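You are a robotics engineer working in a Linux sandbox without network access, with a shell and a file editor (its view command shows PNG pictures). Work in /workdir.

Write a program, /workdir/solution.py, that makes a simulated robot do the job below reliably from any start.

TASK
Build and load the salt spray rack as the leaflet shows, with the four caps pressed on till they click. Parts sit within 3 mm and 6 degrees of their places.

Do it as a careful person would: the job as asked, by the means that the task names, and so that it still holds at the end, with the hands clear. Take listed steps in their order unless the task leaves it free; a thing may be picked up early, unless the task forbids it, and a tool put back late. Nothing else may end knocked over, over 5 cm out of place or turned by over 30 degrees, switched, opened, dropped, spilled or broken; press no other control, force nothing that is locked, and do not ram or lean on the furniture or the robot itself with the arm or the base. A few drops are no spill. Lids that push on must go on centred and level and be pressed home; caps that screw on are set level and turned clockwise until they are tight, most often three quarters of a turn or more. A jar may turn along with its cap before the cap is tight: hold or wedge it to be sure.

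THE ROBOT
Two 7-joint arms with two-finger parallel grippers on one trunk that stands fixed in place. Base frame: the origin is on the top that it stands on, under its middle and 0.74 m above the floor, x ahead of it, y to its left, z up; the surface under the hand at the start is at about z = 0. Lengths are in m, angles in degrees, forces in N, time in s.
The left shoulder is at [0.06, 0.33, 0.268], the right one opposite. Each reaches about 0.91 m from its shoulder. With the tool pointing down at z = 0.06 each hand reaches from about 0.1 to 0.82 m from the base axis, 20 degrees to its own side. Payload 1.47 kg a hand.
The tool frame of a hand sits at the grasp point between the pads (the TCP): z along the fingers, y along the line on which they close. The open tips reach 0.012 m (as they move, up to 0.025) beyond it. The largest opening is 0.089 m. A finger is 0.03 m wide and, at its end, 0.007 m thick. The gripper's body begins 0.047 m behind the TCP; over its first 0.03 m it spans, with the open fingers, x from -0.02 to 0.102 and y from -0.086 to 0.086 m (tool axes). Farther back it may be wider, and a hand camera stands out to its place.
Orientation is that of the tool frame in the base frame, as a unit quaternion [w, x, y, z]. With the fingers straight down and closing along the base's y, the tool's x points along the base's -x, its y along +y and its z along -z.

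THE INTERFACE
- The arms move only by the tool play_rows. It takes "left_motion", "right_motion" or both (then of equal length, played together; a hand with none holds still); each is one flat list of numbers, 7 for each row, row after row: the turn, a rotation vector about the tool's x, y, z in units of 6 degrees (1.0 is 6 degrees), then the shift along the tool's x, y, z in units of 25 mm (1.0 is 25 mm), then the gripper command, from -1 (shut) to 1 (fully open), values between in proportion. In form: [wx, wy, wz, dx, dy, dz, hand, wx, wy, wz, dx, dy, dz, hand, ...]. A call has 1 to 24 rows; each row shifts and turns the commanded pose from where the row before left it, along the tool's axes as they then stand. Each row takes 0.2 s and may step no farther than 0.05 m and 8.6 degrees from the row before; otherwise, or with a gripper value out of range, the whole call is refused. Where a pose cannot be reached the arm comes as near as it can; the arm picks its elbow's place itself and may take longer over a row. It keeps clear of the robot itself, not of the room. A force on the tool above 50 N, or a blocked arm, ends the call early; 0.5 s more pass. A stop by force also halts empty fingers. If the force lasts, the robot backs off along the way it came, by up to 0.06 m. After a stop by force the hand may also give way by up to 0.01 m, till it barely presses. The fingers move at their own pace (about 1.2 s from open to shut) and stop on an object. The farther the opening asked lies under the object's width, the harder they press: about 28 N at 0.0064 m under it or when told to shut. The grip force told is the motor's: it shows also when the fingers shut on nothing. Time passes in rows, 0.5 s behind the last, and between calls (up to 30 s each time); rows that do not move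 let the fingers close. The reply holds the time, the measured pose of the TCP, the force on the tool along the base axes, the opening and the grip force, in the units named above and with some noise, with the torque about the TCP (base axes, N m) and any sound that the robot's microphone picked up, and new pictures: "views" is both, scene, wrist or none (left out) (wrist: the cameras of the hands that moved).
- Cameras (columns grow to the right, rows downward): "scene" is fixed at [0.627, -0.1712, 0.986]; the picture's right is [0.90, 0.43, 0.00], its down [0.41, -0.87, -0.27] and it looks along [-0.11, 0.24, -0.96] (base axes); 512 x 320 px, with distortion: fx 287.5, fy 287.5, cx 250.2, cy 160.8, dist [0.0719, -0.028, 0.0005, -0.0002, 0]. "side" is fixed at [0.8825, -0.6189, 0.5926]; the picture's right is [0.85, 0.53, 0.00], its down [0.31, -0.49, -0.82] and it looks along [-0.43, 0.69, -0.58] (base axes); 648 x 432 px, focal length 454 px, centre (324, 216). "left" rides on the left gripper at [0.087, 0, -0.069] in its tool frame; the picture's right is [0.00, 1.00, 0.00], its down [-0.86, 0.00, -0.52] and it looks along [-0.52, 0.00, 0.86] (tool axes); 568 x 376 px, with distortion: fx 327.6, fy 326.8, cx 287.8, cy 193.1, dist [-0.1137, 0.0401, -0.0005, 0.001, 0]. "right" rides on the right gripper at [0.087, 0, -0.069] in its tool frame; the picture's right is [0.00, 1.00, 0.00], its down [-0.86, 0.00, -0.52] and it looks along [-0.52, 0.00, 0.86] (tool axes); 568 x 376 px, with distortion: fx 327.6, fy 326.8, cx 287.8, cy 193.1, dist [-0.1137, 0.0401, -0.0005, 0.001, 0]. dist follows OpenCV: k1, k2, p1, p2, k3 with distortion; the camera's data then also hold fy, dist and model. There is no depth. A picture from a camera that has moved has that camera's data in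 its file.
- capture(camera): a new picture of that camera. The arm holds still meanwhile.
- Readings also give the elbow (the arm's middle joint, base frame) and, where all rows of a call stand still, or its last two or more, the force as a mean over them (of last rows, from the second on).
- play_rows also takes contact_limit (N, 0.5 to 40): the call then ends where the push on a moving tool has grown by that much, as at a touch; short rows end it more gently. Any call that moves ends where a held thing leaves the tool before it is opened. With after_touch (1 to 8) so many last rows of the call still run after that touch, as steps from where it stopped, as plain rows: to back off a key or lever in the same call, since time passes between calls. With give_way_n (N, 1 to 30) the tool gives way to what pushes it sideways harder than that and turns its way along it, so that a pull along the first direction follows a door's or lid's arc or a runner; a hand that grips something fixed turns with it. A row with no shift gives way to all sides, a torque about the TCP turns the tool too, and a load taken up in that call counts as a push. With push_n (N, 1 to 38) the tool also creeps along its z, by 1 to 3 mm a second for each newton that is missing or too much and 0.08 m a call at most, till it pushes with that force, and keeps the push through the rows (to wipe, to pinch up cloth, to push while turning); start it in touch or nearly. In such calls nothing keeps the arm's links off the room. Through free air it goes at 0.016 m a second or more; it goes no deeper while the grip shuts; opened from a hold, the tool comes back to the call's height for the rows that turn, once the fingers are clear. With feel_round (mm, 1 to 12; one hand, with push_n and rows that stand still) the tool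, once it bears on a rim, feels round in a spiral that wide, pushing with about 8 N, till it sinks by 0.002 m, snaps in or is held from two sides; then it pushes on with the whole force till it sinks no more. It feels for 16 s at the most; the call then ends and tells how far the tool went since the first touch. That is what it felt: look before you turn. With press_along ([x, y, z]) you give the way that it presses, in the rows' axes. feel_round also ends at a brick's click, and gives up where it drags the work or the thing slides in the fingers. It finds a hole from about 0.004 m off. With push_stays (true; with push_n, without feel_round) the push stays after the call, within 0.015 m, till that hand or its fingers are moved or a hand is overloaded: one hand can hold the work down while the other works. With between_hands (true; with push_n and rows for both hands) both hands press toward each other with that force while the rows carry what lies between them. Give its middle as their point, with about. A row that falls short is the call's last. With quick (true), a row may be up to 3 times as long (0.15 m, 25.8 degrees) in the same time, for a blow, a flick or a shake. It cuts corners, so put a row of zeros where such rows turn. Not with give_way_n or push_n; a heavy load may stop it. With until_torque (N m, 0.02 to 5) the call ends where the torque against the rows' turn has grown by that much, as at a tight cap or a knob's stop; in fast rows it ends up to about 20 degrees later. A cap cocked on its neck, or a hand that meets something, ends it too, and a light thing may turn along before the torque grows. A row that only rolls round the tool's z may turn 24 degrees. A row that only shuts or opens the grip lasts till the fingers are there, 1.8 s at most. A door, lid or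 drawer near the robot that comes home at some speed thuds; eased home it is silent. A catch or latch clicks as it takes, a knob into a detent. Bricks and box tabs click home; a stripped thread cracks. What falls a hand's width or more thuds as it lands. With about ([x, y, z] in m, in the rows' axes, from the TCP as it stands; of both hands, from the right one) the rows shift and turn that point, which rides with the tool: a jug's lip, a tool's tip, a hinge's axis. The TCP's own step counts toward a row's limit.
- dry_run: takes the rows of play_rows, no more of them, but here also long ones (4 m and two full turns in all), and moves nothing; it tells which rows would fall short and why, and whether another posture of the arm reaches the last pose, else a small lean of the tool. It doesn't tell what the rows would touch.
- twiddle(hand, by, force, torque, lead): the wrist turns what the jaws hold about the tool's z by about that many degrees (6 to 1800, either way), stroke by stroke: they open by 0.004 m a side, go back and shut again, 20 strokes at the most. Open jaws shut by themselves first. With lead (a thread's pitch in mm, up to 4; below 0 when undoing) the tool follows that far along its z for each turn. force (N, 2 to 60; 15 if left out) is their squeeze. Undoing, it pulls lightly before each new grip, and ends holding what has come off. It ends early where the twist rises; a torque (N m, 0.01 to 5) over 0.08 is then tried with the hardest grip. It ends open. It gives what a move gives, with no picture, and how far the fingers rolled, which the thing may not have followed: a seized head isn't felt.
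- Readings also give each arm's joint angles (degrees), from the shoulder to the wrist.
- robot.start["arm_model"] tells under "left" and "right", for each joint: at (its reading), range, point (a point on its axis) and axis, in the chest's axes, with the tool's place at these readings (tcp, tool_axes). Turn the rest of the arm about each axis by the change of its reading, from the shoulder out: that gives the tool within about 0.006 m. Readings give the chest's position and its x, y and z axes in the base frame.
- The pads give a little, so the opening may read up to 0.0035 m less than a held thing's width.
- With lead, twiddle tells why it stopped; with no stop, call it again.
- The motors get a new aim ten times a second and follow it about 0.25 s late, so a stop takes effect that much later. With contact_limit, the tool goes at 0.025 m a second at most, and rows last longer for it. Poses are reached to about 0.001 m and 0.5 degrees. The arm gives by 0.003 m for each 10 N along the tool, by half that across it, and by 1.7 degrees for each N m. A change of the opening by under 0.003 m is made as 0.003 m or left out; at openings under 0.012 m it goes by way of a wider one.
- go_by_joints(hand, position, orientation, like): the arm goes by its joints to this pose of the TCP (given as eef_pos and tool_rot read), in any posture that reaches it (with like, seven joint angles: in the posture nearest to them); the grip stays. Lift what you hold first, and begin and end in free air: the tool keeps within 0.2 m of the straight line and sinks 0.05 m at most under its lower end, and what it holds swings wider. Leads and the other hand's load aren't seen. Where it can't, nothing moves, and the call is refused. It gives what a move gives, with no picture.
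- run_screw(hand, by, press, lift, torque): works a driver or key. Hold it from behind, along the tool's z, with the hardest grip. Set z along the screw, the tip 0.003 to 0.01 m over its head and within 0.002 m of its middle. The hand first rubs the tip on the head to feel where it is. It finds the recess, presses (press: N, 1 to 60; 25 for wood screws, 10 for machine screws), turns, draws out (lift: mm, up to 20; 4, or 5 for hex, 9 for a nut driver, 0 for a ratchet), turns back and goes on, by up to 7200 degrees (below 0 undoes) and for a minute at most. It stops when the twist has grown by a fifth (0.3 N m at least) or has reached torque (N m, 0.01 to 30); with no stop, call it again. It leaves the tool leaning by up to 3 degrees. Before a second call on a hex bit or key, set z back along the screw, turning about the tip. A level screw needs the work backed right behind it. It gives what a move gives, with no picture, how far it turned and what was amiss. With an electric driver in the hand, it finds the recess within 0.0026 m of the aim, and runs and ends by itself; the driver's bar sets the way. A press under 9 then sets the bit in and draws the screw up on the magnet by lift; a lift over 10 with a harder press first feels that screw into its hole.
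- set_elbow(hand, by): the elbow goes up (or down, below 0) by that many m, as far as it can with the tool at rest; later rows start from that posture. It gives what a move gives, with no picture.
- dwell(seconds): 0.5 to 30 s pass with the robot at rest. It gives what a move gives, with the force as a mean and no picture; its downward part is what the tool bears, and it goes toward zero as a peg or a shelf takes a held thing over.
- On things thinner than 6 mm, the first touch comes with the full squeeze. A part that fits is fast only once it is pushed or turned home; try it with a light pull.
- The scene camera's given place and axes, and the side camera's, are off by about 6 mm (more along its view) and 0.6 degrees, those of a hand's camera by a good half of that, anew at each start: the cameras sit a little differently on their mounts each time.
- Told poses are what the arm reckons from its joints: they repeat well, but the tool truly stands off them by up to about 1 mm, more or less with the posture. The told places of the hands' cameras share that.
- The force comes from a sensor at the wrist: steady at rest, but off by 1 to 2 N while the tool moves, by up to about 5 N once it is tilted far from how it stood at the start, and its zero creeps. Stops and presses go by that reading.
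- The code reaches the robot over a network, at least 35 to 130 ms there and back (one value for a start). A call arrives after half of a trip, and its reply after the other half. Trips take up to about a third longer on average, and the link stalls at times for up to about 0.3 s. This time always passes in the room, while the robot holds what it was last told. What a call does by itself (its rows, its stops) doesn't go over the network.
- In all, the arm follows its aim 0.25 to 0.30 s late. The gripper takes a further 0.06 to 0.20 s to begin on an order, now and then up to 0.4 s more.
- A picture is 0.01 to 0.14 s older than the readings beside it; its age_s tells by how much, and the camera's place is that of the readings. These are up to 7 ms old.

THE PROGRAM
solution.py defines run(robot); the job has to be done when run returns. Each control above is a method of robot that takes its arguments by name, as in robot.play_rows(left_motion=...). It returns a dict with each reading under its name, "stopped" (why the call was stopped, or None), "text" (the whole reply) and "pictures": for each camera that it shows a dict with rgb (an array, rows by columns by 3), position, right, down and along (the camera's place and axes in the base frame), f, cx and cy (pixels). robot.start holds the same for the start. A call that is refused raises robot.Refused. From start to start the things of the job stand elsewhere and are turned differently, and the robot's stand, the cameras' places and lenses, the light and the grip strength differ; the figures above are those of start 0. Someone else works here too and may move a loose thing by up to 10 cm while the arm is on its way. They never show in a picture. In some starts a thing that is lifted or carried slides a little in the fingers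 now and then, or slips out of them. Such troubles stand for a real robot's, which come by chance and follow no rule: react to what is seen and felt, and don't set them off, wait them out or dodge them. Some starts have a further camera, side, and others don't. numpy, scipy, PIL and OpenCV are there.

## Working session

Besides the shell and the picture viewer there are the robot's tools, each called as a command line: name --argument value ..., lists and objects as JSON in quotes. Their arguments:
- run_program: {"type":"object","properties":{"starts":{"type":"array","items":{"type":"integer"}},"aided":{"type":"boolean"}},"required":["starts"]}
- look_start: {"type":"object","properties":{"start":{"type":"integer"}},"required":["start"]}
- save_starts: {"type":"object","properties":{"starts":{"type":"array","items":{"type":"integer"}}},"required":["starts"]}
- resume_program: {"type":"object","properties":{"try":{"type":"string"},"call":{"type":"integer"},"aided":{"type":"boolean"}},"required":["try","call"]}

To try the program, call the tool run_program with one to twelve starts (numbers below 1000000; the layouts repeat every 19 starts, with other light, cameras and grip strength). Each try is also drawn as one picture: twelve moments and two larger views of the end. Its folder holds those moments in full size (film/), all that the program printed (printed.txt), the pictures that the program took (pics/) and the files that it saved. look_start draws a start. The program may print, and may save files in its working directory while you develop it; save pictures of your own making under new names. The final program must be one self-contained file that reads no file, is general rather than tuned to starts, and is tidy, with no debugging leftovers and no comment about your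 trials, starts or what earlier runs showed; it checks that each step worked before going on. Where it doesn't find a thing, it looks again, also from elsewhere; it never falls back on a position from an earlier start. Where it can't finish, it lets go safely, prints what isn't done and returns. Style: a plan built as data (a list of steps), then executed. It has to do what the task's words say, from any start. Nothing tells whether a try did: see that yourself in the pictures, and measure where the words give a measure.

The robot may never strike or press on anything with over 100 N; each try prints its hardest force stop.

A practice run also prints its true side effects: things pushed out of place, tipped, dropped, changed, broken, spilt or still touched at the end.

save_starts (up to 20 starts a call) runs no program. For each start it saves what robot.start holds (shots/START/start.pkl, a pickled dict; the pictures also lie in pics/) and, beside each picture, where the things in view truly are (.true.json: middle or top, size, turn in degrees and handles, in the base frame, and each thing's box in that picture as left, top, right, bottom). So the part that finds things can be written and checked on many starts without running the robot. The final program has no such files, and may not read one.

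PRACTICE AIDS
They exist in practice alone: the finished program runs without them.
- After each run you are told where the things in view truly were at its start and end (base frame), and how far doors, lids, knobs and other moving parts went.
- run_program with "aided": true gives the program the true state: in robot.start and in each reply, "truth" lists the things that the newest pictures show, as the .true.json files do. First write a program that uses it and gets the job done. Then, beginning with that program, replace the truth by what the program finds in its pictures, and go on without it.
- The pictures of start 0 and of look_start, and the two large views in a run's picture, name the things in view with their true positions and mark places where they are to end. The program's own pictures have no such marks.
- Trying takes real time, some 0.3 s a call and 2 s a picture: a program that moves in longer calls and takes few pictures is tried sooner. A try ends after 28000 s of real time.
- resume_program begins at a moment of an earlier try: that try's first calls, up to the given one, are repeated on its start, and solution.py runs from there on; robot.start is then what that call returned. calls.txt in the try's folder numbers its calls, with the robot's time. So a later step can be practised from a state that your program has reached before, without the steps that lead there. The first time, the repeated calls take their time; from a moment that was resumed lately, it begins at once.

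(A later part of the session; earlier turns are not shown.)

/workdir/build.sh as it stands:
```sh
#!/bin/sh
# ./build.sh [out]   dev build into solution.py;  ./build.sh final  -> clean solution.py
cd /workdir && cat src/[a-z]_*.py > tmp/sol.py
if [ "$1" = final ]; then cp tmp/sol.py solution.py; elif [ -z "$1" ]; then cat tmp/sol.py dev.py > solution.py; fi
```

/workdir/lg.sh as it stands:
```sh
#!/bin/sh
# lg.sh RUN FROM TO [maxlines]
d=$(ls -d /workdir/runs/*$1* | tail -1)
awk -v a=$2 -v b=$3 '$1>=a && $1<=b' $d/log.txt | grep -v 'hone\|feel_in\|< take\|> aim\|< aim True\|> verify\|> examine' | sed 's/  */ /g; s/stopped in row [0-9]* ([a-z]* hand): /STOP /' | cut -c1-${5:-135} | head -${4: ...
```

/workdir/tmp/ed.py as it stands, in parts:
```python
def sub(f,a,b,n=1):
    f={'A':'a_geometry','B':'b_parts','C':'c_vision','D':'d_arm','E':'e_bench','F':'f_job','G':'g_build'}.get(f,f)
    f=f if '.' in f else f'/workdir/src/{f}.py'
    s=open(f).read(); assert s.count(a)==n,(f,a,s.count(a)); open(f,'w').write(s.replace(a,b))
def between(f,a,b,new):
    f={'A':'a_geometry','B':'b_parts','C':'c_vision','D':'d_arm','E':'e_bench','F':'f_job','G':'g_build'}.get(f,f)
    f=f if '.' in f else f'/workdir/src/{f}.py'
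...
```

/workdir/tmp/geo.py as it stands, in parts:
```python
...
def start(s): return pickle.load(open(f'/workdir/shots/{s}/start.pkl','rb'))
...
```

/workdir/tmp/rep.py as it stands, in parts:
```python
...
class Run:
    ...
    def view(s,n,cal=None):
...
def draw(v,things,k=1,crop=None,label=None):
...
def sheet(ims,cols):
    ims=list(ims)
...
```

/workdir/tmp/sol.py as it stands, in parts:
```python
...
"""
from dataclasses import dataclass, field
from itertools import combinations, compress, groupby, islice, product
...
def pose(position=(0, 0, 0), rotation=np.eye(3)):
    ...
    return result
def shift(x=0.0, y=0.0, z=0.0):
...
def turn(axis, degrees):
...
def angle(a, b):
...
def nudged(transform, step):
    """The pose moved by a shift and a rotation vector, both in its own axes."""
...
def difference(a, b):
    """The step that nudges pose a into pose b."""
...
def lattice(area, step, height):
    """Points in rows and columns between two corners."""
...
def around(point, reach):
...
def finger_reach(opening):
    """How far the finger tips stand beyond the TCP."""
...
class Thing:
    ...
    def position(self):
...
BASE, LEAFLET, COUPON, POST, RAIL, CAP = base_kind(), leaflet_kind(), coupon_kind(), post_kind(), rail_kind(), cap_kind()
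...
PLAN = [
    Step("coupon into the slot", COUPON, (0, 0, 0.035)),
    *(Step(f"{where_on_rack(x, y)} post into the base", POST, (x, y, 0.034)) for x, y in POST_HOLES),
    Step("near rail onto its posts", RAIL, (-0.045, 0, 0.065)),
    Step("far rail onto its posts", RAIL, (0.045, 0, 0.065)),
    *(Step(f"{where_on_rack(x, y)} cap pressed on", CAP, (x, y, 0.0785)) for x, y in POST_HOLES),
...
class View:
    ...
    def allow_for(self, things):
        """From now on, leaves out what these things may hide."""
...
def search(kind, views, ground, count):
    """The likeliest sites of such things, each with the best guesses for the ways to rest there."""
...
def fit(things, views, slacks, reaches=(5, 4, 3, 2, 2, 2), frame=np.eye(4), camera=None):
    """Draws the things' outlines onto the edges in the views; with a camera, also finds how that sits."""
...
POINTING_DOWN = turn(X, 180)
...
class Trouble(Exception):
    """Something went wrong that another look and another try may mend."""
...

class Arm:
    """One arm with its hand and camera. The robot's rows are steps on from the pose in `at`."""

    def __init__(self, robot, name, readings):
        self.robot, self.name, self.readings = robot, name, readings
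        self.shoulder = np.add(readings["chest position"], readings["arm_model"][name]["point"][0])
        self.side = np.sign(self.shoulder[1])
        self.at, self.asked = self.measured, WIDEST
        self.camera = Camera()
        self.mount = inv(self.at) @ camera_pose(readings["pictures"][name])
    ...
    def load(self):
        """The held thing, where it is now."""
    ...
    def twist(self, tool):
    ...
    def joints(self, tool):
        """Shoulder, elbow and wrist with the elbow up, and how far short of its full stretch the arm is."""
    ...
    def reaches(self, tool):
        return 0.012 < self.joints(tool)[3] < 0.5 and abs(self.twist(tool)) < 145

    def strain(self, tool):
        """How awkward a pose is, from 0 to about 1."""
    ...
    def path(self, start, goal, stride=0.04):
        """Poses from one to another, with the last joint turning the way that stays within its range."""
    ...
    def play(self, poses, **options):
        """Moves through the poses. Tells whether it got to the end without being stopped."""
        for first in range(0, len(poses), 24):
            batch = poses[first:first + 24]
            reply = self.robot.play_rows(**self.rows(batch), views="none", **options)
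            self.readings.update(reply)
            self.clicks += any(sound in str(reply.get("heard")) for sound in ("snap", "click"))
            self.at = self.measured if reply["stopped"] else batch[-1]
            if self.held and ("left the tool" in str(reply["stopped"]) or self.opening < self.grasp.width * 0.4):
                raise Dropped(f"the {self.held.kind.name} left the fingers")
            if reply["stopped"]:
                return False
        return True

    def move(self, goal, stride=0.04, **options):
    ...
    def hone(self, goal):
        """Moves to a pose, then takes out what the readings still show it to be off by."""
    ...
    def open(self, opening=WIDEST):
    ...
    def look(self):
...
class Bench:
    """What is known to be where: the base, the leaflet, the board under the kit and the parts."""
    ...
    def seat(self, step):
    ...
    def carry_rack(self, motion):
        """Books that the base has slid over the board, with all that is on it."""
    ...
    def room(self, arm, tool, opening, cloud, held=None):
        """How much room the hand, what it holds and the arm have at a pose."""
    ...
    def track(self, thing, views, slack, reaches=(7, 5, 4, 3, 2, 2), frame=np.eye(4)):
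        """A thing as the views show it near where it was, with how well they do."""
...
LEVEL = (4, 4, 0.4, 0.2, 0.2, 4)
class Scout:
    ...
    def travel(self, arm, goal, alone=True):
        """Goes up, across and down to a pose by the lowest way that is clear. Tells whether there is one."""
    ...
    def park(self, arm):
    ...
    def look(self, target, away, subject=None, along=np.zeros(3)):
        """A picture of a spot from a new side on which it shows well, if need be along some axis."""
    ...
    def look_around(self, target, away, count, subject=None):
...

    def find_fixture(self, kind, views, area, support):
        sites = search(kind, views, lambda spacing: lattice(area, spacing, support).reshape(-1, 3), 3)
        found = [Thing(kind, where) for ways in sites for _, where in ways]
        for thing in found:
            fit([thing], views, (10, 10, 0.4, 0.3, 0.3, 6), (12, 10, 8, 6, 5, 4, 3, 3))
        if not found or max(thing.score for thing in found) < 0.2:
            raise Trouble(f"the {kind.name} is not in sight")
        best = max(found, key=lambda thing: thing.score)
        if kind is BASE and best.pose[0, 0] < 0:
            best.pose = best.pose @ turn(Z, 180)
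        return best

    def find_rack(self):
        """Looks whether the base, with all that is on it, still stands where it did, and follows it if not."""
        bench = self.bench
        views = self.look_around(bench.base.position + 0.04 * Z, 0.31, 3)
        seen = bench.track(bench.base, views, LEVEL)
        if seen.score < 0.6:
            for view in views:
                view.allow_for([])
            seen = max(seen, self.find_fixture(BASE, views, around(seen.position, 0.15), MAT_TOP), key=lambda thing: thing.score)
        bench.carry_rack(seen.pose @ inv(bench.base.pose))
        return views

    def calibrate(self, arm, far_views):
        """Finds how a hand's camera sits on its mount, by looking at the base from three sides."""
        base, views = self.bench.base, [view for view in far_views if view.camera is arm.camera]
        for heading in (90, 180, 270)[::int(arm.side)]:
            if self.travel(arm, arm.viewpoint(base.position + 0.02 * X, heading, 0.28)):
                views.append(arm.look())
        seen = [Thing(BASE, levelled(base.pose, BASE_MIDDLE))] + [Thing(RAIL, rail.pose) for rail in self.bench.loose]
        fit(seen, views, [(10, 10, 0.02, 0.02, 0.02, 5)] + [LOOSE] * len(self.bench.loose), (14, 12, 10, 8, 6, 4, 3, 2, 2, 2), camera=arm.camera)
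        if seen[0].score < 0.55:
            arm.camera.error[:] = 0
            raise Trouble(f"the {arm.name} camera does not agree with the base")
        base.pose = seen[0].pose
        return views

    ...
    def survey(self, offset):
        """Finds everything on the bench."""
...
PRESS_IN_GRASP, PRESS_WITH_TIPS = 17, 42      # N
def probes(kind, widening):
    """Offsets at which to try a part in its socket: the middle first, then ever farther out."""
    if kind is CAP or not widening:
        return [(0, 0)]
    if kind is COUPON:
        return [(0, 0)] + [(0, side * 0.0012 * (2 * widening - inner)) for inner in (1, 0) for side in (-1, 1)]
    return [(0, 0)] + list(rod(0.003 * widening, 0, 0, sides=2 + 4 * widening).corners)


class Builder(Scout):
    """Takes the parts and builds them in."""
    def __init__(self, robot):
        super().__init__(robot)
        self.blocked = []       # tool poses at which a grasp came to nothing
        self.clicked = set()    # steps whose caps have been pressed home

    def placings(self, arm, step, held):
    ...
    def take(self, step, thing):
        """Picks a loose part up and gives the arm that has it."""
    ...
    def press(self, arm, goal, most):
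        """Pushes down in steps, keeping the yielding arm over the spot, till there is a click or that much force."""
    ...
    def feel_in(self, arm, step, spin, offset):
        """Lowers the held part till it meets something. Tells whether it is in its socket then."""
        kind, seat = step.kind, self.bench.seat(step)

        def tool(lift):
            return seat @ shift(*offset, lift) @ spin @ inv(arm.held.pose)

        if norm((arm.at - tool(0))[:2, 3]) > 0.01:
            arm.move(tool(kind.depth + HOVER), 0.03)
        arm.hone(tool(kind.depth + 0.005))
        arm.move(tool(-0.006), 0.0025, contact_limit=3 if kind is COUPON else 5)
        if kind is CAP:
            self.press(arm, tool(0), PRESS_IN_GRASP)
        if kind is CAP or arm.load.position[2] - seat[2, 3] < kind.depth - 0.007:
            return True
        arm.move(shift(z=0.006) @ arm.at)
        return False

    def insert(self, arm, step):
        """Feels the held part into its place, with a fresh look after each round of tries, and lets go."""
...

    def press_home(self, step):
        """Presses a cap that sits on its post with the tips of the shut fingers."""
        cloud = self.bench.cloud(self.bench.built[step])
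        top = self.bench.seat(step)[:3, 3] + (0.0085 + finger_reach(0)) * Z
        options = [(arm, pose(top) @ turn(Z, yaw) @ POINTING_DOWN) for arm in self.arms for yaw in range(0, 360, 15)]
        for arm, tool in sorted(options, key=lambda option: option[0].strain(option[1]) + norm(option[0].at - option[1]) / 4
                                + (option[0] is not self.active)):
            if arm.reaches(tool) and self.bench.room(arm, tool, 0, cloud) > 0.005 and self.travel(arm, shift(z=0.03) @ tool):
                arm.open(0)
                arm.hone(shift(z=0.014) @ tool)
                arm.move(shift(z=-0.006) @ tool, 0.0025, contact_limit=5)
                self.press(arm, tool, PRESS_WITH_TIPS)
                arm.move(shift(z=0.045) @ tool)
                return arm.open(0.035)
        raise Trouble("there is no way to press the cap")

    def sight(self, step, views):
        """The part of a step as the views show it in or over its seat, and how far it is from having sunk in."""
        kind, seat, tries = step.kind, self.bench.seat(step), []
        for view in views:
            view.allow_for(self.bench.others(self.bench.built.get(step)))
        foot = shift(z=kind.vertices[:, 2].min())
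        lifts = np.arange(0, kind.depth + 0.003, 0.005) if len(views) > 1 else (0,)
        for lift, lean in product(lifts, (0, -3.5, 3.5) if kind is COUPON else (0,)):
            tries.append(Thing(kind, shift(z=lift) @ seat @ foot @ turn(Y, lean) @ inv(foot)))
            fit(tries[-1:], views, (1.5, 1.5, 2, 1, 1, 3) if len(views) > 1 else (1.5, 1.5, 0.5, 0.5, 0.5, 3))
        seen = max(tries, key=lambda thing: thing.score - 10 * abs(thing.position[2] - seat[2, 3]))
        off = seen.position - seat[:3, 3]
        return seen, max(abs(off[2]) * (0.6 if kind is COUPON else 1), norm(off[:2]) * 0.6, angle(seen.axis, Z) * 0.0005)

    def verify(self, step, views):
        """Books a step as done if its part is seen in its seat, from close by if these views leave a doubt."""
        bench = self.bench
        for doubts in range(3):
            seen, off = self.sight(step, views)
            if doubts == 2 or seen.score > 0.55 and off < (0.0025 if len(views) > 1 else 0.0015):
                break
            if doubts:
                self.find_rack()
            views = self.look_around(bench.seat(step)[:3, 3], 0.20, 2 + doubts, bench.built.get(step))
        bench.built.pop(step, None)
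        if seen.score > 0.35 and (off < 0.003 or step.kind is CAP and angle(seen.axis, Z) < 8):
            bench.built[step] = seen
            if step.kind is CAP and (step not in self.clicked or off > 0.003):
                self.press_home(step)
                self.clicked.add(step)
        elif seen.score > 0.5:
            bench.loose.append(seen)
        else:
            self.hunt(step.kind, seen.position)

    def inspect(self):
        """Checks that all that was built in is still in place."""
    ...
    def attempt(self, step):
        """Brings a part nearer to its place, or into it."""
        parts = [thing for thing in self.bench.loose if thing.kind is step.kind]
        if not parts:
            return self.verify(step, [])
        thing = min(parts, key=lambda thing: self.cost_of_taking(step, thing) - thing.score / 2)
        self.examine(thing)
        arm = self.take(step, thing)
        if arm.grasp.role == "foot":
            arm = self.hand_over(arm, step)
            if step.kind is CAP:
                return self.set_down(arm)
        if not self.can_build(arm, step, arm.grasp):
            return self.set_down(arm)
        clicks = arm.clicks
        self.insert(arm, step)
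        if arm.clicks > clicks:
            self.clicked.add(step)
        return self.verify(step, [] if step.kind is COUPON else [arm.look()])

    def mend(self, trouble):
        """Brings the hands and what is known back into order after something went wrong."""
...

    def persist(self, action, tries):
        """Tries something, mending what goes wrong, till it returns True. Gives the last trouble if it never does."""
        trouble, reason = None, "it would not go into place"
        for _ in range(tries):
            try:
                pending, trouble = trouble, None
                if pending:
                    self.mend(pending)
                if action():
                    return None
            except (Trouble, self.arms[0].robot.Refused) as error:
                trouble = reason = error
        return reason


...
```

```bash
cd /workdir && grep -h 'track base\|not in sight' runs/010_*/log.txt | sed 's/  */ /g' | cut -c1-120; cat > tmp/t13.py <<'EOF'
from rep import *
R=Run('010_start60'); vs=[R.view(n) for n in (466,469,472)]
b=S.Bench(); th=vs[0].things; b.base,b.leaflet=th[0],th[1]; b.loose=th[2:]
seen=b.track(b.base,vs,S.LEVEL); print(seen.position*1e3,seen.score)
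sheet([draw(v,[seen],1.3) for v in vs],2)
EOF
cd tmp && OMP_NUM_THREADS=1 python3 t13.py
```

```text
 472 track base [v466, v469, v472] d[-4. 0.2 0. ] r[-0. 0. -0.2] s0.67
 509 track base [v502, v506, v509] d[ 2.9 -0.5 0.4] r[-0.1 0. 0. ] s0.63
 429 track base [v421, v425, v429] d[-1. 0.3 0.3] r[0.2 0. 0.3] s0.55
 429 !! find_rack the base is not in sight
 429 > mend the base is not in sight
 477 track base [v470, v474, v477] d[-1.1 0.9 0. ] r[0. 0. 0.3] s0.58
 511 track base [v504, v508, v511] d[ 1.2 -1.5 0.2] r[-0. -0. -0.4] s0.68
 580 track base [v573, v577, v580] d[-0.6 1.2 0.3] r[0.1 0. 0.5] s0.51
 618 track base [v611, v615, v618] d[ 1.3 -1.3 0.1] r[ 0. 0. -0.3] s0.64
 422 track base [v415, v419, v422] d[-0.2 -0.6 0. ] r[-0. 0. -0.1] s0.54
 422 !! find_rack the base is not in sight
 422 > mend the base is not in sight
 465 track base [v459, v462, v465] d[-0.2 -0.7 0.1] r[ 0. 0. -0.2] s0.66
 499 track base [v493, v496, v499] d[3.6 0.7 0.1] r[-0.1 0. -0.1] s0.72
 546 track base [v539, v542, v546] d[ 0.8 -0.7 0.1] r[-0. 0. -0.1] s0.43
 583 track base [v575, v579, v583] d[-1.3 0.6 0. ] r[-0. 0. 0.1] s0.71
 733 track base [v726, v729, v733] d[-2.5 -0.6 0. ] r[0. 0. 0.1] s0.74
 397 track base [v390, v393, v397] d[ 0. -0.5 0.1] r[ 0.1 0. -0. ] s0.60
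 429 track base [v422, v426, v429] d[0.6 0.2 0.2] r[-0.1 0. -0.2] s0.64
 520 track base [v513, v516, v520] d[-2.4 -0.3 0.1] r[-0. 0. 0.1] s0.74
 561 track base [v553, v557, v561] d[ 1.7 -0.2 0.2] r[ 0.1 0. -0. ] s0.45
 587 track base [v580, v583, v587] d[-1.1 0.5 0.1] r[0. 0. 0.1] s0.74
 619 track base [v613, v616, v619] d[ 1.2 -0.6 0.4] r[ 0.2 0. -0.2] s0.48
 648 track base [v641, v644, v648] d[2. 0.8 0. ] r[-0.1 0. -0. ] s0.55
 648 !! find_rack the base is not in sight
 648 > mend the base is not in sight
 672 track base [v666, v669, v672] d[-1.3 0.4 0.2] r[0.1 0. 0.3] s0.76
[387.2 -49.5  22. ] 0.6690107987583938
```

View /workdir/tmp/v.png

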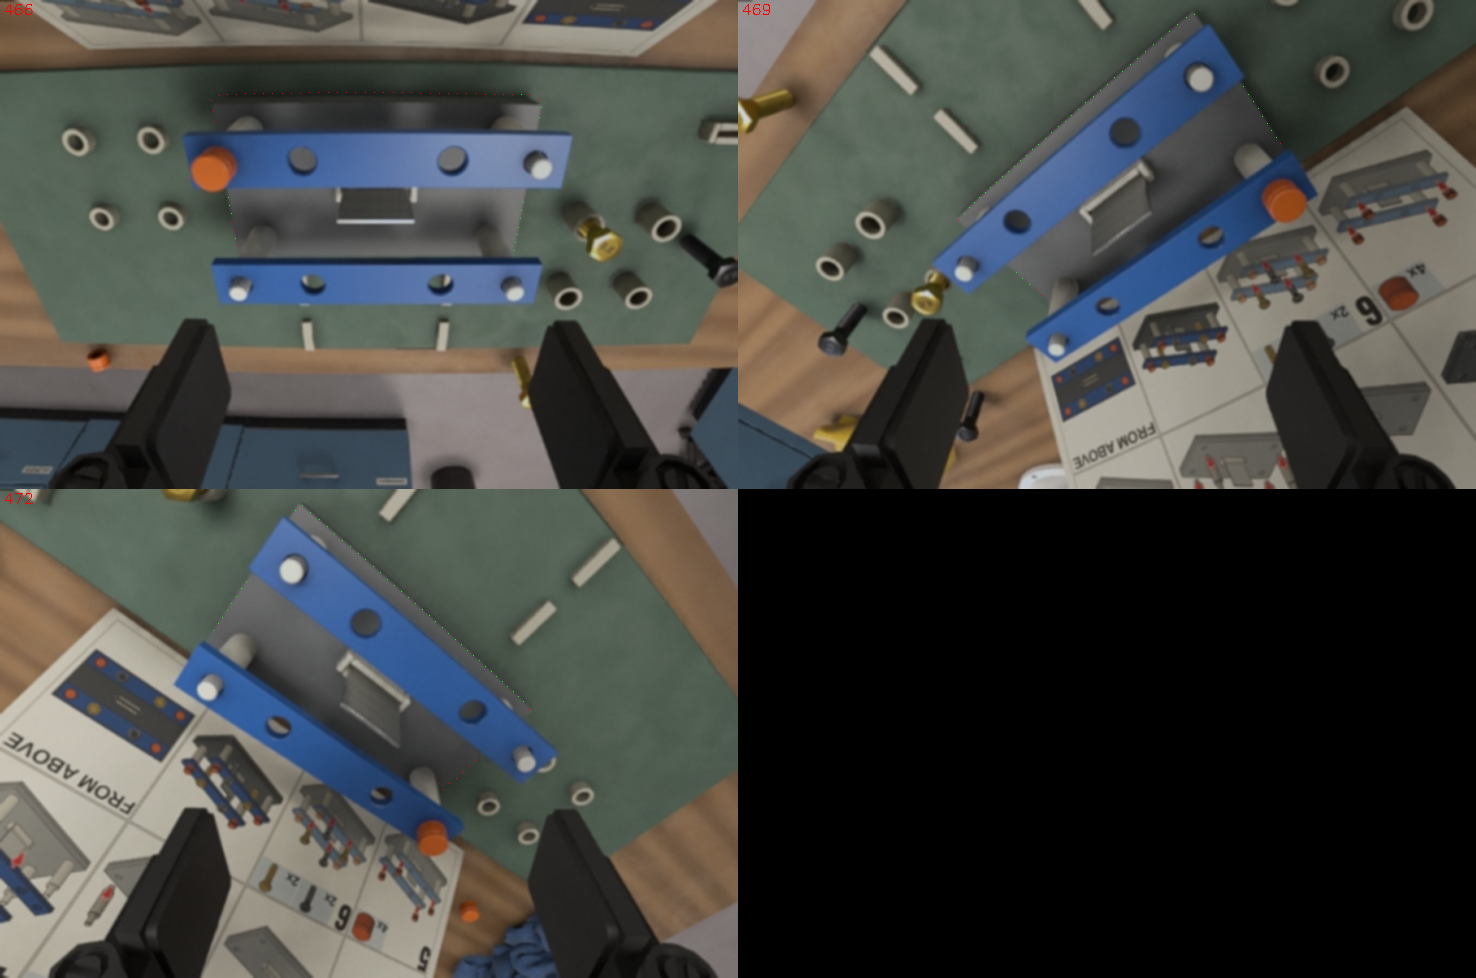

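```bash
cd /workdir && cat > tmp/e2.py <<'EOF'
import sys; sys.path.insert(0,'tmp')
from ed import *
sub('A','from dataclasses','from collections import Counter\nfrom dataclasses')
# rows within limits
sub('D','''        for first in range(0, len(poses), 24):
''','''        poses = [row for a, b in zip([self.at] + poses, poses) for row in in_rows(a, b)]
        for first in range(0, len(poses), 24):
''')
sub('D','''class Arm:
''','''def in_rows(start, goal):
    """The way from one pose to another, in steps that a row can take."""
    step = difference(start, goal)
    count = int(max(norm(step[:3]) / 0.045, np.degrees(norm(step[3:])) / 8)) + 1
    return [nudged(start, step * index / count) for index in range(1, count)] + [goal]


class Arm:
''')
sub('D','''        return 0.012 < self.joints(tool)[3] < 0.5 and abs(self.twist(tool)) < 145
''','''        _, _, wrist, spare = self.joints(tool)
        return 0.012 < spare < 0.5 and norm((wrist - self.shoulder)[:2]) > 0.08 and abs(self.twist(tool)) < 145
''')
between('F','    def find_fixture(','    def calibrate(','''    def find_fixture(self, kind, views, area, support):
        """The base, the leaflet or the nearer of the rails that are built in."""
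        sites = search(kind, views, lambda spacing: lattice(area, spacing, support).reshape(-1, 3), 3)
        found = [Thing(kind, where) for ways in sites for _, where in ways]
        for thing in found:
            fit([thing], views, (10, 10, 0.4, 0.3, 0.3, 6), (12, 10, 8, 6, 5, 4, 3, 3))
        best = max(found, key=lambda thing: thing.score - 5 * (kind is RAIL) * thing.position[0], default=None)
        if not best or best.score < 0.2:
            raise Trouble(f"the {kind.name} is not in sight")
        if kind is not LEAFLET and best.pose[0, 0] < 0:
            best.pose = best.pose @ turn(Z, 180)
        return best

    def find_rack(self):
        """Looks whether the base, with all that is on it, still stands where it did, and follows it if not."""
        bench = self.bench
        views = self.look_around(bench.base.position + 0.04 * Z, 0.31, 3)
        landmark = bench.built.get(next(step for step in PLAN if step.kind is RAIL), bench.base)
        seen = bench.track(landmark, views, LEVEL)
        if seen.score < 0.45:
            for view in views:
                view.allow_for([])
            with suppress(Trouble):
                found = self.find_fixture(landmark.kind, views, around(seen.position, 0.12), landmark.foot)
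                seen = found if found.score > seen.score + 0.15 else seen
        if seen.score > 0.35:
            bench.carry_rack(seen.pose @ inv(landmark.pose))
        return views

''')
sub('A','from dataclasses','from contextlib import suppress\nfrom dataclasses')
sub('G','''    if kind is CAP or not widening:
''','''    if not widening:
''')
sub('G','if kind is CAP or arm.load.position[2] - seat[2, 3] < kind.depth - 0.007:','if arm.load.position[2] - seat[2, 3] < kind.depth - 0.006:')
between('G','    def press_home(','    def sight(','''    def press_home(self, step):
        """Presses a cap that sits on its post with the tips of the shut fingers, twice if it doesn't click at once."""
        cloud, top = self.bench.cloud(), self.bench.seat(step)[:3, 3] + (0.0085 + finger_reach(0)) * Z
        options = [(arm, pose(top) @ turn(Z, yaw) @ POINTING_DOWN) for arm in self.arms for yaw in range(0, 360, 15)]
        options.sort(key=lambda option: option[0].strain(option[1]) + norm(option[0].at - option[1]) / 4 + (option[0] is not self.active))
        for arm, tool in options:
            above = shift(z=0.016) @ tool
            if arm.reaches(tool) and self.bench.room(arm, above, 0, cloud) > 0.01 and self.travel(arm, shift(z=0.02) @ above):
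                break
        else:
            raise Trouble("there is no way to press the cap")
        arm.open(0)
        clicks = arm.clicks
        for _ in range(2):
            if arm.clicks == clicks:
                arm.hone(above)
                arm.move(shift(z=-0.006) @ tool, 0.0025, contact_limit=5)
                self.press(arm, tool, PRESS_WITH_TIPS)
        self.pressed.add(step)
        arm.move(shift(z=0.045) @ tool)
        arm.open(0.035)
        self.verify(step, [arm.look()])

''')
sub('G','''        if seen.score > 0.35 and (off < 0.003 or step.kind is CAP and angle(seen.axis, Z) < 8):
            bench.built[step] = seen
            if step.kind is CAP and (step not in self.clicked or off > 0.003):
                self.press_home(step)
                self.clicked.add(step)
''','''        if seen.score < 0.35 or off > 0.003:
            self.pressed.discard(step)
        if seen.score > 0.35 and (off < 0.003 or step.kind is CAP and angle(seen.axis, Z) < 8):
            bench.built[step] = Thing(step.kind, bench.seat(step))
''')
sub('G','''        parts = [thing for thing in self.bench.loose if thing.kind is step.kind]
        if not parts:
''','''        if step in self.bench.built:
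            return self.press_home(step)
        parts = [thing for thing in self.bench.loose if thing.kind is step.kind]
        if not parts:
''')
sub('G','self.clicked.add(step)','self.pressed.add(step)')
sub('G','''        self.clicked = set()    # steps whose caps have been pressed home
''','''        self.pressed = set()    # steps whose caps have been pressed home

    @property
    def undone(self):
        return [step for step in PLAN if step not in self.bench.built or step.kind is CAP and step not in self.pressed]
''')
between('G','    def persist(',None,'''    def advance(self):
        """Works on the first step that is not done. Tells whether all are, and a last look agrees."""
        if self.undone:
            self.attempt(self.undone[0])
            return False
        self.inspect()
        return not self.undone

    def persist(self, action, tries):
        """Repeats an action, mending what goes wrong, till it returns True. If it gets no farther, gives the reason."""
        trouble, reason, spent = None, "it would not go into place", Counter()
        while spent[len(self.undone)] < tries:
            spent[len(self.undone)] += 1
            try:
                pending, trouble = trouble, None
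                if pending:
                    self.mend(pending)
                if action():
                    return None
            except (Trouble, self.arms[0].robot.Refused) as error:
                trouble = reason = error
        return reason


def run(robot):
    builder, offsets = Builder(robot), iter((0, 0.02, -0.03))
    reason = builder.persist(lambda: builder.survey(next(offsets)) or True, 3) or builder.persist(builder.advance, 12)
    builder.persist(lambda: builder.mend(None) or True, 2)
    for arm in builder.arms:
        builder.park(arm)
    undone = "; ".join(step.text for step in builder.undone)
    print(f"Not done ({reason}): {undone}" if undone else "The rack is built and loaded.")
''')
EOF
python3 tmp/e2.py && ./build.sh; for r in 70 73 78; do echo == $r; grep -v hone runs/010_start$r/log.txt | awk '$1<400' | grep 'feel_in False\|aim False\|!!\|NO WAY\|dry\|REFUSED' | sed 's/  */ /g' | cut -c1-170; done; ./lg.sh 010_start73 380 700 400 | grep -B3 -A3 'F \[[^]]*[2-9][0-9]\.[0-9]\]\|above' | head -30
```

```text
== 70
 136 < feel_in False 
 209 < feel_in False 
 251 < feel_in False 
 262 < feel_in False 
 268 < feel_in False 
 272 < feel_in False 
 278 < feel_in False 
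 389 !! press_home there is no way to press the cap
== 73
 94 < feel_in False 
 105 < feel_in False 
 111 < feel_in False 
 117 < feel_in False 
 123 < feel_in False 
 129 < feel_in False 
 140 < feel_in False 
 146 < feel_in False 
 385 !! press_home there is no way to press the cap
== 78
 222 < feel_in False 
 233 < feel_in False 
 239 < feel_in False 
 245 < feel_in False 
 251 < feel_in False 
 358 !! press_home there is no way to press the cap
 384 < aim False 
 546 < find_rack [v539, v542, v546] 
 552 track cap [v552] d[-0. 0. 0.] r[-0. -0. -0.] s0.00
 552 < aim False 
 553 . r [ 454.7 -194.9 165.7] F [0.2, -1.0, 23.3] w 0.0216 snap 
 554 . r [ 453.9 -193.9 162.9] F [-0.1, -3.4, 41.0] w 0.0216 
 555 . r [ 454.5 -193.3 163.5] F [0.1, -0.5, 3.5] w 0.0216 STOP the force on the to
 556 . r [ 452.8 -193.9 163. ] F [-0.7, -1.1, 21.6] w 0.0216 
 557 . r [ 454.5 -193.6 163.4] F [-0.3, -0.5, 4.1] w 0.0216 STOP the force on the to
 557 > press right P[ 449.3 -194.8 136.6] 17
 558 . r [ 450.9 -193.8 163.4] F [0.7, -0.4, 7.9] w 0.0216 
 559 . r [ 450.8 -194.2 163.3] F [0.7, 0.0, 13.1] w 0.0216 
 560 . r [ 450.6 -193.7 163.3] F [1.5, -0.4, 17.5] w 0.0216 
 561 . r [ 450.5 -194.8 163.1] F [2.0, 0.6, 20.8] w 0.0216 
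 565 sight near right cap pressed on [v565] cap[ 447. -194.3 112.6] t0 s0.45 off [-2. 0.6 0.1]
 572 sight near right cap pressed on [v568, v572] cap[ 445.9 -194.8 112.8] t0 s0.34 off [-3.1 0.1 0.3]
 572 > find_rack
```

```bash
cd /workdir && f() { awk -v a=$2 -v b=$3 '$1>=a && $1<=b' runs/010_start$1/log.txt | grep -v '< feel_in\|< take\|> aim\|< aim True\|> verify\|> examine\|> attempt\|> insert\|> take' | sed 's/  */ /g; s/stopped in row.*/STOP/; s/P\[0. 0. 0.\]//; s/coupon into the slot//; s/into the base//' | cut -c1-110; }; f 73 75 160; echo; f 78 205 262
```

```text
 75 track coupon [v75] d[-0.3 -0.1 -0. ] r[ 0. -0.3 -0.4] s0.82
 79 hone [-0.1 -0. -0.4] [ 0.2 0.4 -0.2]
 80 . l [444.4 205. 79.5] F [1.1, -0.2, 0.5] w 0.0188 
 82 close_on True left top/0 w2.7 F25.3 off[ 0. -0.2 -0.8] tw72
 88 track coupon [v88] d[ 0. -0. 0.1] r[0.1 0.2 0. ] s0.89
 88 carry_rack base[490. -99.8 22. ] t0 s0.29 by [ 0.1 -0.3 0. ] yaw -0.02
 88 > feel_in left   [0, 0]
 92 hone [-0.5 -0.3 0.7] [ 0.1 0. -0.1]
 93 . l [ 490. -100.2 117.8] F [1.0, 0.2, 0.7] w 0.0027 STOP
 99 track coupon [v99] d[0. 0. 0.1] r[0. 0.2 0. ] s0.94
 99 carry_rack base[489.9 -99.8 22. ] t0 s0.29 by [-0. 0. 0.] yaw 0.10
 99 > feel_in left   [0, 0]
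 103 hone [-0.8 0.1 -0.4] [-0.3 -0.1 -0. ]
 104 . l [ 489.6 -100.3 117.6] F [1.0, -0.3, 0.7] w 0.0027 STOP
 105 > feel_in left   [0, -0.0012]
 109 hone [-0.2 -0.2 -0.3] [-0.3 -0.1 -0. ]
 110 . l [ 489.9 -101.9 117.8] F [1.0, -0.2, 0.7] w 0.0027 STOP
 111 > feel_in left   [0, 0.0012]
 115 hone [ 0.3 -0.4 -1.1] [-0.3 0.4 -0.2]
 116 . l [490.8 -99.3 117.3] F [1.2, 0.0, 0.4] w 0.0027 STOP
 117 > feel_in left   [0, -0.0024]
 121 hone [ 0.3 0.3 -0.4] [-0.3 0.2 0.3]
 122 . l [ 490.5 -102.9 117.6] F [0.5, 0.5, 0.7] w 0.0027 STOP
 123 > feel_in left   [0, 0.0024]
 127 hone [ 0.7 -0.2 0.5] [-0.1 -0.4 -0.2]
 128 . l [490.5 -98.5 117.8] F [1.2, 0.1, 0.4] w 0.0027 STOP
 134 track coupon [v134] d[ 0. -0. 0.1] r[0. 0.1 0. ] s0.97
 134 carry_rack base[490. -99.9 22. ] t0 s0.29 by [ 0.1 -0.2 0. ] yaw 0.23
 134 > feel_in left   [0, 0]
 138 hone [ 0.4 -0.1 0.3] [-0.3 0.3 -0. ]
 139 . l [ 490.5 -100.8 117.6] F [1.2, 0.0, 0.7] w 0.0027 STOP
 140 > feel_in left   [0, -0.0036]
 144 hone [1.2 0. 0.2] [-0.3 0.3 -0. ]
 145 . l [ 491.4 -104.2 117.5] F [0.8, -0.3, 0.5] w 0.0027 STOP
 146 > feel_in left   [0, 0.0036]
 150 hone [-0.3 -0.4 1.3] [ 0.4 -0.1 -0. ]
 151 . l [490.5 -96.4 103.7] F [0.9, 0.2, 0.6] w 0.0027 STOP
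 153 sight  [] coupon[490. -99.9 69. ] t0 s0.00 off [-0. -0. 0.]

 206 track post [v206] d[ 0.3 -0.1 0.2] r[-0. -0.1 -1.2] s0.95
 207 hone [ 0.2 -0.2 -0.1] [0. 0. 0.]
 208 . r [ 475.7 -180.7 86.6] F [-0.4, 0.3, -0.1] w 0.0374 
 210 close_on True right top/0 w21.8 F27.7 off[-0.7 -1.1 -0.1] tw-8
 216 track post [v216] d[ 0.1 -0.5 -0.2] r[ 0.5 -1.3 0. ] s0.61
 216 carry_rack base[440. 0.4 22. ] t0 s0.41 by [-0.3 0.7 -0. ] yaw -0.00
 216 > feel_in right far left post   [0, 0]
 220 hone [-0.3 -0.2 -0.1] [ 0.3 -0.4 0.2]
 221 . r [485.3 94.6 108.4] F [-0.5, -0.5, -0.2] w 0.0218 STOP
 227 track post [v227] d[ 0. 0.1 -0.3] r[0.2 0. 0. ] s0.74
 227 carry_rack base[440.1 0.1 22. ] t0 s0.41 by [ 0.1 -0.3 0. ] yaw -0.00
 227 > feel_in right far left post   [0, 0]
 231 hone [ 0.3 -0.2 0.1] [-0.3 -0.1 -0.4]
 232 . r [484.4 94.7 108.5] F [-1.0, 0.0, -0.4] w 0.0218 STOP
 233 > feel_in right far left post   [0. 0.]
 237 hone [0.4 0. 0.1] [0.1 0.2 0.3]
 238 . r [487.1 94.7 110.6] F [-0.7, 0.0, 0.5] w 0.0218 STOP
 239 > feel_in right far left post   [0. 0.]
 243 hone [-0.1 0.7 0.6] [ 0.1 0.2 -0.4]
 244 . r [486. 97.2 110.5] F [-0.6, 0.0, 0.4] w 0.0218 STOP
 245 > feel_in right far left post   [-0. 0.]
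 249 hone [-0.3 0.4 -0.8] [0.1 0.2 0.1]
 250 . r [484.5 97. 110.5] F [-0.4, 0.4, 0.3] w 0.0218 STOP
 251 > feel_in right far left post   [-0. 0.]
 255 hone [-0. 0.4 -0. ] [-0.4 0. 0.1]
 256 . r [484. 95.1 97.4] F [-0.6, -0.1, 0.4] w 0.0218 STOP
 259 sight far left post  [v259] post[484.7 94.6 68.1] t0 s0.92 off [-0.5 -0.4 0.1]
```

```bash
cd /workdir && for r in 60 70 73 78; do grep 'adopt coupon\|< examine coupon\|track coupon' runs/010_start$r/log.txt | head -4 | sed 's/  */ /g'; done; cat > tmp/t14.py <<'EOF'
from rep import *
R=Run('010_start73'); ns=[n for n in sorted(R.files) if 64<n<76]; print(ns)
vs=[R.view(n) for n in ns]
c=[t for t in vs[-1].things if t.kind is S.COUPON][0]; c.looks=S.COUPON.rests[0].looks
print(c.pose.round(3)*1000)
out=[draw(v,[c],2.5,(c.position,420,420)) for v in vs]
c.pose=S.shift(.445,.2,.045)@S.turn(S.Z,0)
out+=[draw(v,[c],2.5,(c.position,420,420)) for v in vs]
sheet(out,len(vs))
EOF
cd tmp && OMP_NUM_THREADS=1 python3 t14.py
```

```text
 61 adopt coupon[344.9 250.6 44.8] t0 s0.91
 75 track coupon [v75] d[-0.2 0.1 0.1] r[-0.1 -0. -0.4] s0.77
 88 track coupon [v88] d[-0. 0.8 -0.2] r[-0.1 -0.3 0.1] s0.80
 99 track coupon [v99] d[-0. -0. 0.] r[-0.1 -0. -0. ] s0.91
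 62 adopt coupon[443.8 201. 44.3] t0 s0.90
 76 track coupon [v76] d[-0.4 -0.1 -0. ] r[-0.1 -0.1 -0.2] s0.94
 90 track coupon [v90] d[-0. 0. -0.2] r[ 0. -0.1 0. ] s0.95
 61 adopt coupon[444.5 200.4 45.2] t0 s0.94
 75 track coupon [v75] d[-0.3 -0.1 -0. ] r[ 0. -0.3 -0.4] s0.82
 88 track coupon [v88] d[ 0. -0. 0.1] r[0.1 0.2 0. ] s0.89
 99 track coupon [v99] d[0. 0. 0.1] r[0. 0.2 0. ] s0.94
 61 adopt coupon[394.9 300.2 44.4] t0 s0.96
 75 track coupon [v75] d[-0.4 -0.2 0.1] r[-0.1 -0.2 -0.5] s0.90
 89 track coupon [v89] d[-0. 0.2 -0.8] r[ 0. -0.2 0. ] s0.85
[67, 70, 75]
[[1000.   -4.    3.  445.]
 [   4. 1000.    1.  205.]
 [  -3.   -1. 1000.   46.]
 [   0.    0.    0. 1000.]]
```

View /workdir/tmp/v.png

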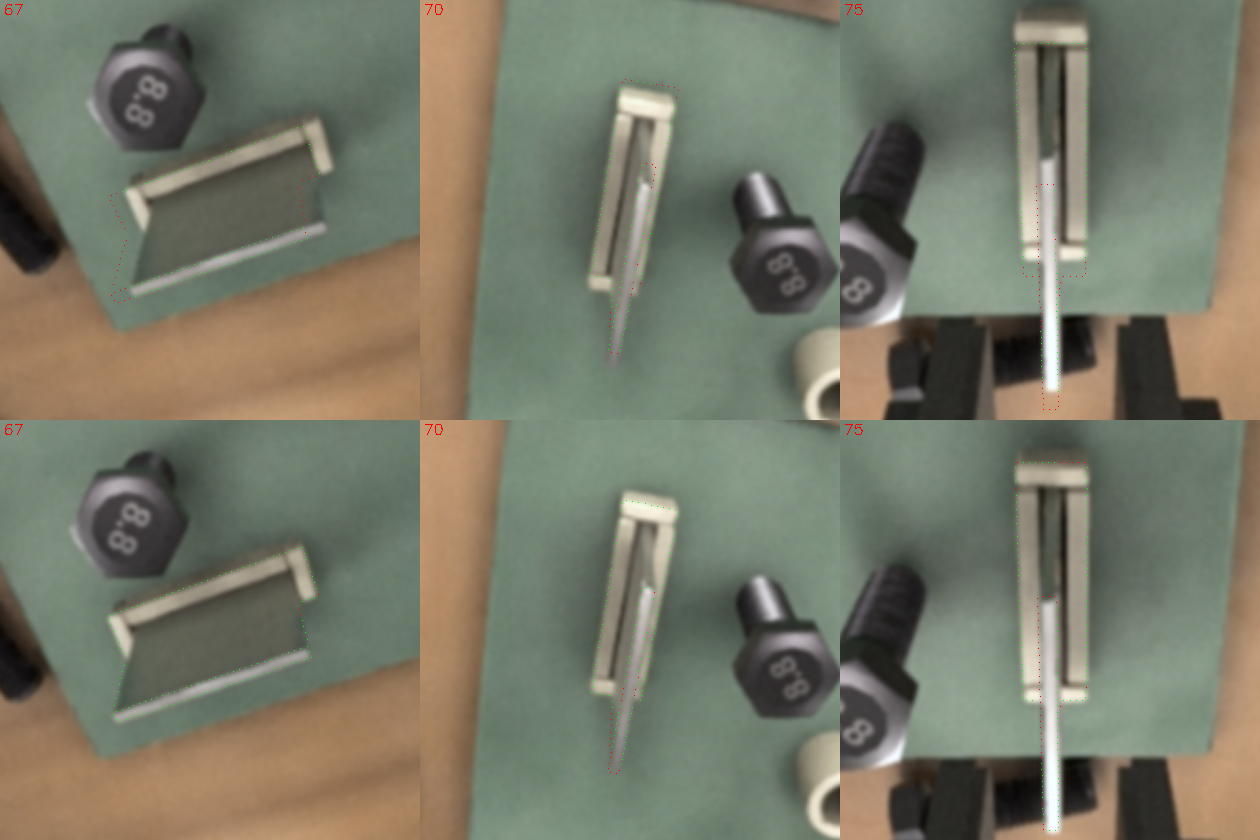

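```bash
cd /workdir && cat > solution.py <<'EOF'
import numpy as np
def run(robot):
    def show(r): print(r['t'], np.round(np.array(r['right_eef_pos'])*1e3,1), r['right_ft_force'], r['right_opening'], r['stopped'])
    show(robot.start)
    r=robot.play_rows(right_motion=[0,0,0,0,0,0,-1]*2, views="none", push_n=10, feel_round=3)
    show(r); print(r['text'][:60], '...', r['text'][-420:])
    r=robot.play_rows(right_motion=[0,0,0,0,0,0,-1]*2, views="none"); show(r)
    r=robot.play_rows(right_motion=[0,0,0,0,0,0,-0.2]*3, views="none"); show(r)
    r=robot.play_rows(right_motion=[0,0,0,0,0,-1,-0.2]*3, views="none"); show(r)
EOF
```

```text
(no output)
```

resume_program --try "010_start78" --call 221

```text
start 78: the program ran to its end; ended at 353 s after 4 calls; force stops 0; side effects: none; picture: runs/011_start78/film.png
truly, at the start (base frame, m): steel coupon middle [0.395, 0.3, 0.045], turned 90.0 degrees; rack post middle [0.405, -0.18, 0.058], turned 90.0 degrees; rack post middle [0.405, -0.245, 0.058], turned 90.0 degrees; rack post middle [0.475, -0.18, 0.058], turned 90.0 degrees; rack post middle [0.475, -0.245, 0.058], turned 90.0 degrees; hanging rail middle [0.553, 0.0, 0.023], turned 90.0 degrees; yellow zinc specimen bolt middle [0.475, 0.18, 0.04], turned 90.0 degrees; black oxide specimen bolt middle [0.416, 0.356, 0.04], turned 81.0 degrees; hanging rail middle [0.615, 0.0, 0.023], turned 90.0 degrees; yellow zinc specimen bolt middle [0.336, 0.358, 0.01], turned 4.0 degrees; black oxide specimen bolt middle [0.453, 0.294, 0.04], turned 17.0 degrees; post cap middle [0.666, -0.141, 0.009], turned -77.0 degrees; post cap middle [0.393, -0.304, 0.019], turned 2.0 degrees; post cap middle [0.556, -0.153, 0.019], turned 37.0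 degrees; post cap middle [0.674, 0.114, 0.009], turned -149.0 degrees; salt spray rack leaflet middle [0.246, 0.008, 0.133], turned 91.0 degrees
truly, at the end (base frame, m): steel coupon middle [0.44, 0.0, 0.069], turned -90.0 degrees; rack post middle [0.395, -0.095, 0.068], turned 17.0 degrees; rack post middle [0.395, 0.095, 0.068], turned 179.0 degrees; rack post middle [0.485, 0.095, 0.068], turned 119.0 degrees; rack post middle [0.485, -0.095, 0.068], turned 94.0 degrees; hanging rail middle [0.553, 0.0, 0.023], turned 90.0 degrees; yellow zinc specimen bolt middle [0.475, 0.18, 0.04], turned 90.0 degrees; black oxide specimen bolt middle [0.416, 0.356, 0.04], turned 81.0 degrees; hanging rail middle [0.615, 0.0, 0.023], turned 90.0 degrees; yellow zinc specimen bolt middle [0.336, 0.358, 0.01], turned 4.0 degrees; black oxide specimen bolt middle [0.453, 0.294, 0.04], turned 17.0 degrees; post cap middle [0.666, -0.141, 0.009], turned -77.0 degrees; post cap middle [0.393, -0.304, 0.019], turned 2.0 degrees; post cap middle [0.556, -0.153, 0.019], turned 37.0 degrees; post cap middle [0.674, 0.114, 0.009], turned -149.0 degrees; rack base middle [0.44, 0.0, 0.029], turned 90.0 degrees
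330.9 [485.4  94.6 108.4] [-0.5, -0.5, -0.2] 0.0218 stopped in row 6 (right hand): the force on the tool changed by as much as was asked; the commanded pose now lies on the row's line, as far along as the tool got
348.7 [486.4  96.2  97.2] [-5.0, -1.1, 6.7] 0.0215 None
t: 348.7
left_eef_pos: [0.4167, 0.501, 0.3577]
left_tool_rot ... ht_torque: [-0.05, 0.21, 0.0]
right_opening: 0.0215
right_grasp_force: 27.1
right_joint angles: [42.6, 32.6, 2.8, 94.4, -1.6, 51.9, -13.2]
right_elbow: [0.2071, -0.1911, 0.4871]
right joints allow a turn about the tool's z of: [220.0, -190.0]
the right tool went since the first touch: [0.0008, 0.0008, -0.0001]
chest position: [-0.0, 0.0002, 0.268]
chest axes: [[1.0, 0.0, 0.0001], [0.0, 1.0, 0.0], [-0.0001, 0.0, 1.0]]
349.6 [486.6  96.2  97.3] [-5.4, -1.3, 6.9] 0.0215 None
351.7 [486.7  96.1  97.2] [-0.4, 0.2, -0.2] 0.0355 None
352.9 [486.8  92.9 167.6] [-0.4, 0.1, -0.3] 0.0355 None
```

```bash
cd /workdir && cat > solution.py <<'EOF'
import numpy as np
def run(robot):
    h='right' if robot.start['right_opening']<0.03 else 'left'
    def show(r): print(r['t'], np.round(np.array(r[h+'_eef_pos'])*1e3,1), r[h+'_ft_force'], r[h+'_opening'], str(r['stopped'])[:80])
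    show(robot.start)
    r=robot.play_rows(**{h+'_motion':[0,0,0,0,0,0,-1]*2}, views="none", push_n=9, feel_round=4)
    show(r); print([l for l in r['text'].split('\n') if 'touch' in l or 'feel' in l or 'felt' in l])
    r=robot.play_rows(**{h+'_motion':[0,0,0,0,0,0,-0.2]*3}, views="none"); show(r)
    r=robot.play_rows(**{h+'_motion':[0,0,0,0,0,-1,-0.2]*3}, views="none"); show(r)
EOF
```

```text
(no output)
```

resume_program --try "010_start78" --call 244

```text
start 78: the program ran to its end; ended at 362 s after 3 calls; force stops 0; side effects: none; picture: runs/012_start78/film.png
truly, at the start (base frame, m): steel coupon middle [0.395, 0.3, 0.045], turned 90.0 degrees; rack post middle [0.405, -0.18, 0.058], turned 90.0 degrees; rack post middle [0.405, -0.245, 0.058], turned 90.0 degrees; rack post middle [0.475, -0.18, 0.058], turned 90.0 degrees; rack post middle [0.475, -0.245, 0.058], turned 90.0 degrees; hanging rail middle [0.553, 0.0, 0.023], turned 90.0 degrees; yellow zinc specimen bolt middle [0.475, 0.18, 0.04], turned 90.0 degrees; black oxide specimen bolt middle [0.416, 0.356, 0.04], turned 81.0 degrees; hanging rail middle [0.615, 0.0, 0.023], turned 90.0 degrees; yellow zinc specimen bolt middle [0.336, 0.358, 0.01], turned 4.0 degrees; black oxide specimen bolt middle [0.453, 0.294, 0.04], turned 17.0 degrees; post cap middle [0.666, -0.141, 0.009], turned -77.0 degrees; post cap middle [0.393, -0.304, 0.019], turned 2.0 degrees; post cap middle [0.556, -0.153, 0.019], turned 37.0 degrees; post cap middle [0.674, 0.114, 0.009], turned -149.0 degrees; salt spray rack leaflet middle [0.246, 0.008, 0.133], turned 91.0 degrees
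truly, at the end (base frame, m): steel coupon middle [0.44, 0.0, 0.069], turned -90.0 degrees; rack post middle [0.395, -0.095, 0.068], turned 17.0 degrees; rack post middle [0.395, 0.095, 0.068], turned 179.0 degrees; rack post middle [0.485, 0.095, 0.068], turned 122.0 degrees; rack post middle [0.485, -0.095, 0.068], turned 94.0 degrees; hanging rail middle [0.553, 0.0, 0.023], turned 90.0 degrees; yellow zinc specimen bolt middle [0.475, 0.18, 0.04], turned 90.0 degrees; black oxide specimen bolt middle [0.416, 0.356, 0.04], turned 81.0 degrees; hanging rail middle [0.615, 0.0, 0.023], turned 90.0 degrees; yellow zinc specimen bolt middle [0.336, 0.358, 0.01], turned 4.0 degrees; black oxide specimen bolt middle [0.453, 0.294, 0.04], turned 17.0 degrees; post cap middle [0.666, -0.141, 0.009], turned -77.0 degrees; post cap middle [0.393, -0.304, 0.019], turned 2.0 degrees; post cap middle [0.556, -0.153, 0.019], turned 37.0 degrees; post cap middle [0.674, 0.114, 0.009], turned -149.0 degrees; rack base middle [0.44, 0.0, 0.029], turned 90.0 degrees
352.0 [486.1  97.1 110.5] [-0.6, 0.0, 0.4] 0.0218 stopped in row 6 (right hand): the force on the tool changed by as much as was a
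359.2 [483.4  96.2  97.4] [-0.5, -0.3, 0.5] 0.0218 stopped in row 2 (right hand): it sank and bears again, or is held from two side
['the right tool went since the first touch: [-0.0031, -0.0014, -0.0134]']
360.8 [483.4  96.2  97.4] [-0.6, 0.2, 0.0] 0.0355 None
361.9 [480.2  94.4 171.7] [-0.3, 0.2, -0.5] 0.0355 None
```

resume_program --try "010_start73" --call 116

```text
start 73: the program ran to its end; ended at 213 s after 3 calls; force stops 0; side effects: none; picture: runs/013_start73/film.png
truly, at the start (base frame, m): steel coupon middle [0.445, 0.2, 0.045], turned 90.0 degrees; rack post middle [0.455, -0.28, 0.058], turned 90.0 degrees; rack post middle [0.455, -0.345, 0.058], turned 90.0 degrees; rack post middle [0.525, -0.28, 0.058], turned 90.0 degrees; rack post middle [0.525, -0.345, 0.058], turned 90.0 degrees; hanging rail middle [0.603, -0.1, 0.023], turned 90.0 degrees; yellow zinc specimen bolt middle [0.472, 0.078, 0.04], turned 48.0 degrees; black oxide specimen bolt middle [0.485, 0.205, 0.04], turned 162.0 degrees; hanging rail middle [0.665, -0.1, 0.023], turned 90.0 degrees; yellow zinc specimen bolt middle [0.719, 0.049, 0.03], turned -157.0 degrees; black oxide specimen bolt middle [0.463, 0.277, 0.01], turned 10.0 degrees; post cap middle [0.438, -0.432, 0.019], turned 48.0 degrees; post cap middle [0.649, -0.372, 0.019], turned -100.0 degrees; post cap middle [0.587, -0.295, 0.019], turned 152.0 degrees; post cap middle [0.707, -0.011, 0.009], turned -170.0 degrees; salt spray rack leaflet middle [0.28, -0.084, 0.133], turned 90.0 degrees
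truly, at the end (base frame, m): steel coupon middle [0.489, -0.096, 0.075], turned 89.0 degrees; rack post middle [0.455, -0.28, 0.058], turned 90.0 degrees; rack post middle [0.455, -0.345, 0.058], turned 90.0 degrees; rack post middle [0.525, -0.28, 0.058], turned 90.0 degrees; rack post middle [0.525, -0.345, 0.058], turned 90.0 degrees; hanging rail middle [0.603, -0.1, 0.023], turned 90.0 degrees; yellow zinc specimen bolt middle [0.472, 0.078, 0.04], turned 48.0 degrees; black oxide specimen bolt middle [0.485, 0.205, 0.04], turned 162.0 degrees; hanging rail middle [0.665, -0.1, 0.023], turned 90.0 degrees; yellow zinc specimen bolt middle [0.719, 0.049, 0.03], turned -157.0 degrees; black oxide specimen bolt middle [0.463, 0.277, 0.01], turned 10.0 degrees; post cap middle [0.438, -0.432, 0.019], turned 48.0 degrees; post cap middle [0.649, -0.372, 0.019], turned -100.0 degrees; post cap middle [0.587, -0.295, 0.019], turned 152.0 degrees; post cap middle [0.707, -0.011, 0.009], turned -170.0 degrees; rack base middle [0.49, -0.1, 0.029], turned 90.0 degrees
192.7 [490.5 -99.3 117.4] [1.2, 0.0, 0.4] 0.0027 stopped in row 4 (left hand): the force on the tool changed by as much as was as
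209.9 [490.8 -98.4 116.7] [0.2, -2.0, 6.7] 0.0027 None
['the left tool went since the first touch: [0.0003, 0.0005, -0.0006]']
212.1 [490.8 -98.9 116.7] [0.8, 0.3, 0.4] 0.036 None
213.3 [490.  -95.5 185.5] [0.7, -0.1, 0.2] 0.036 None
```

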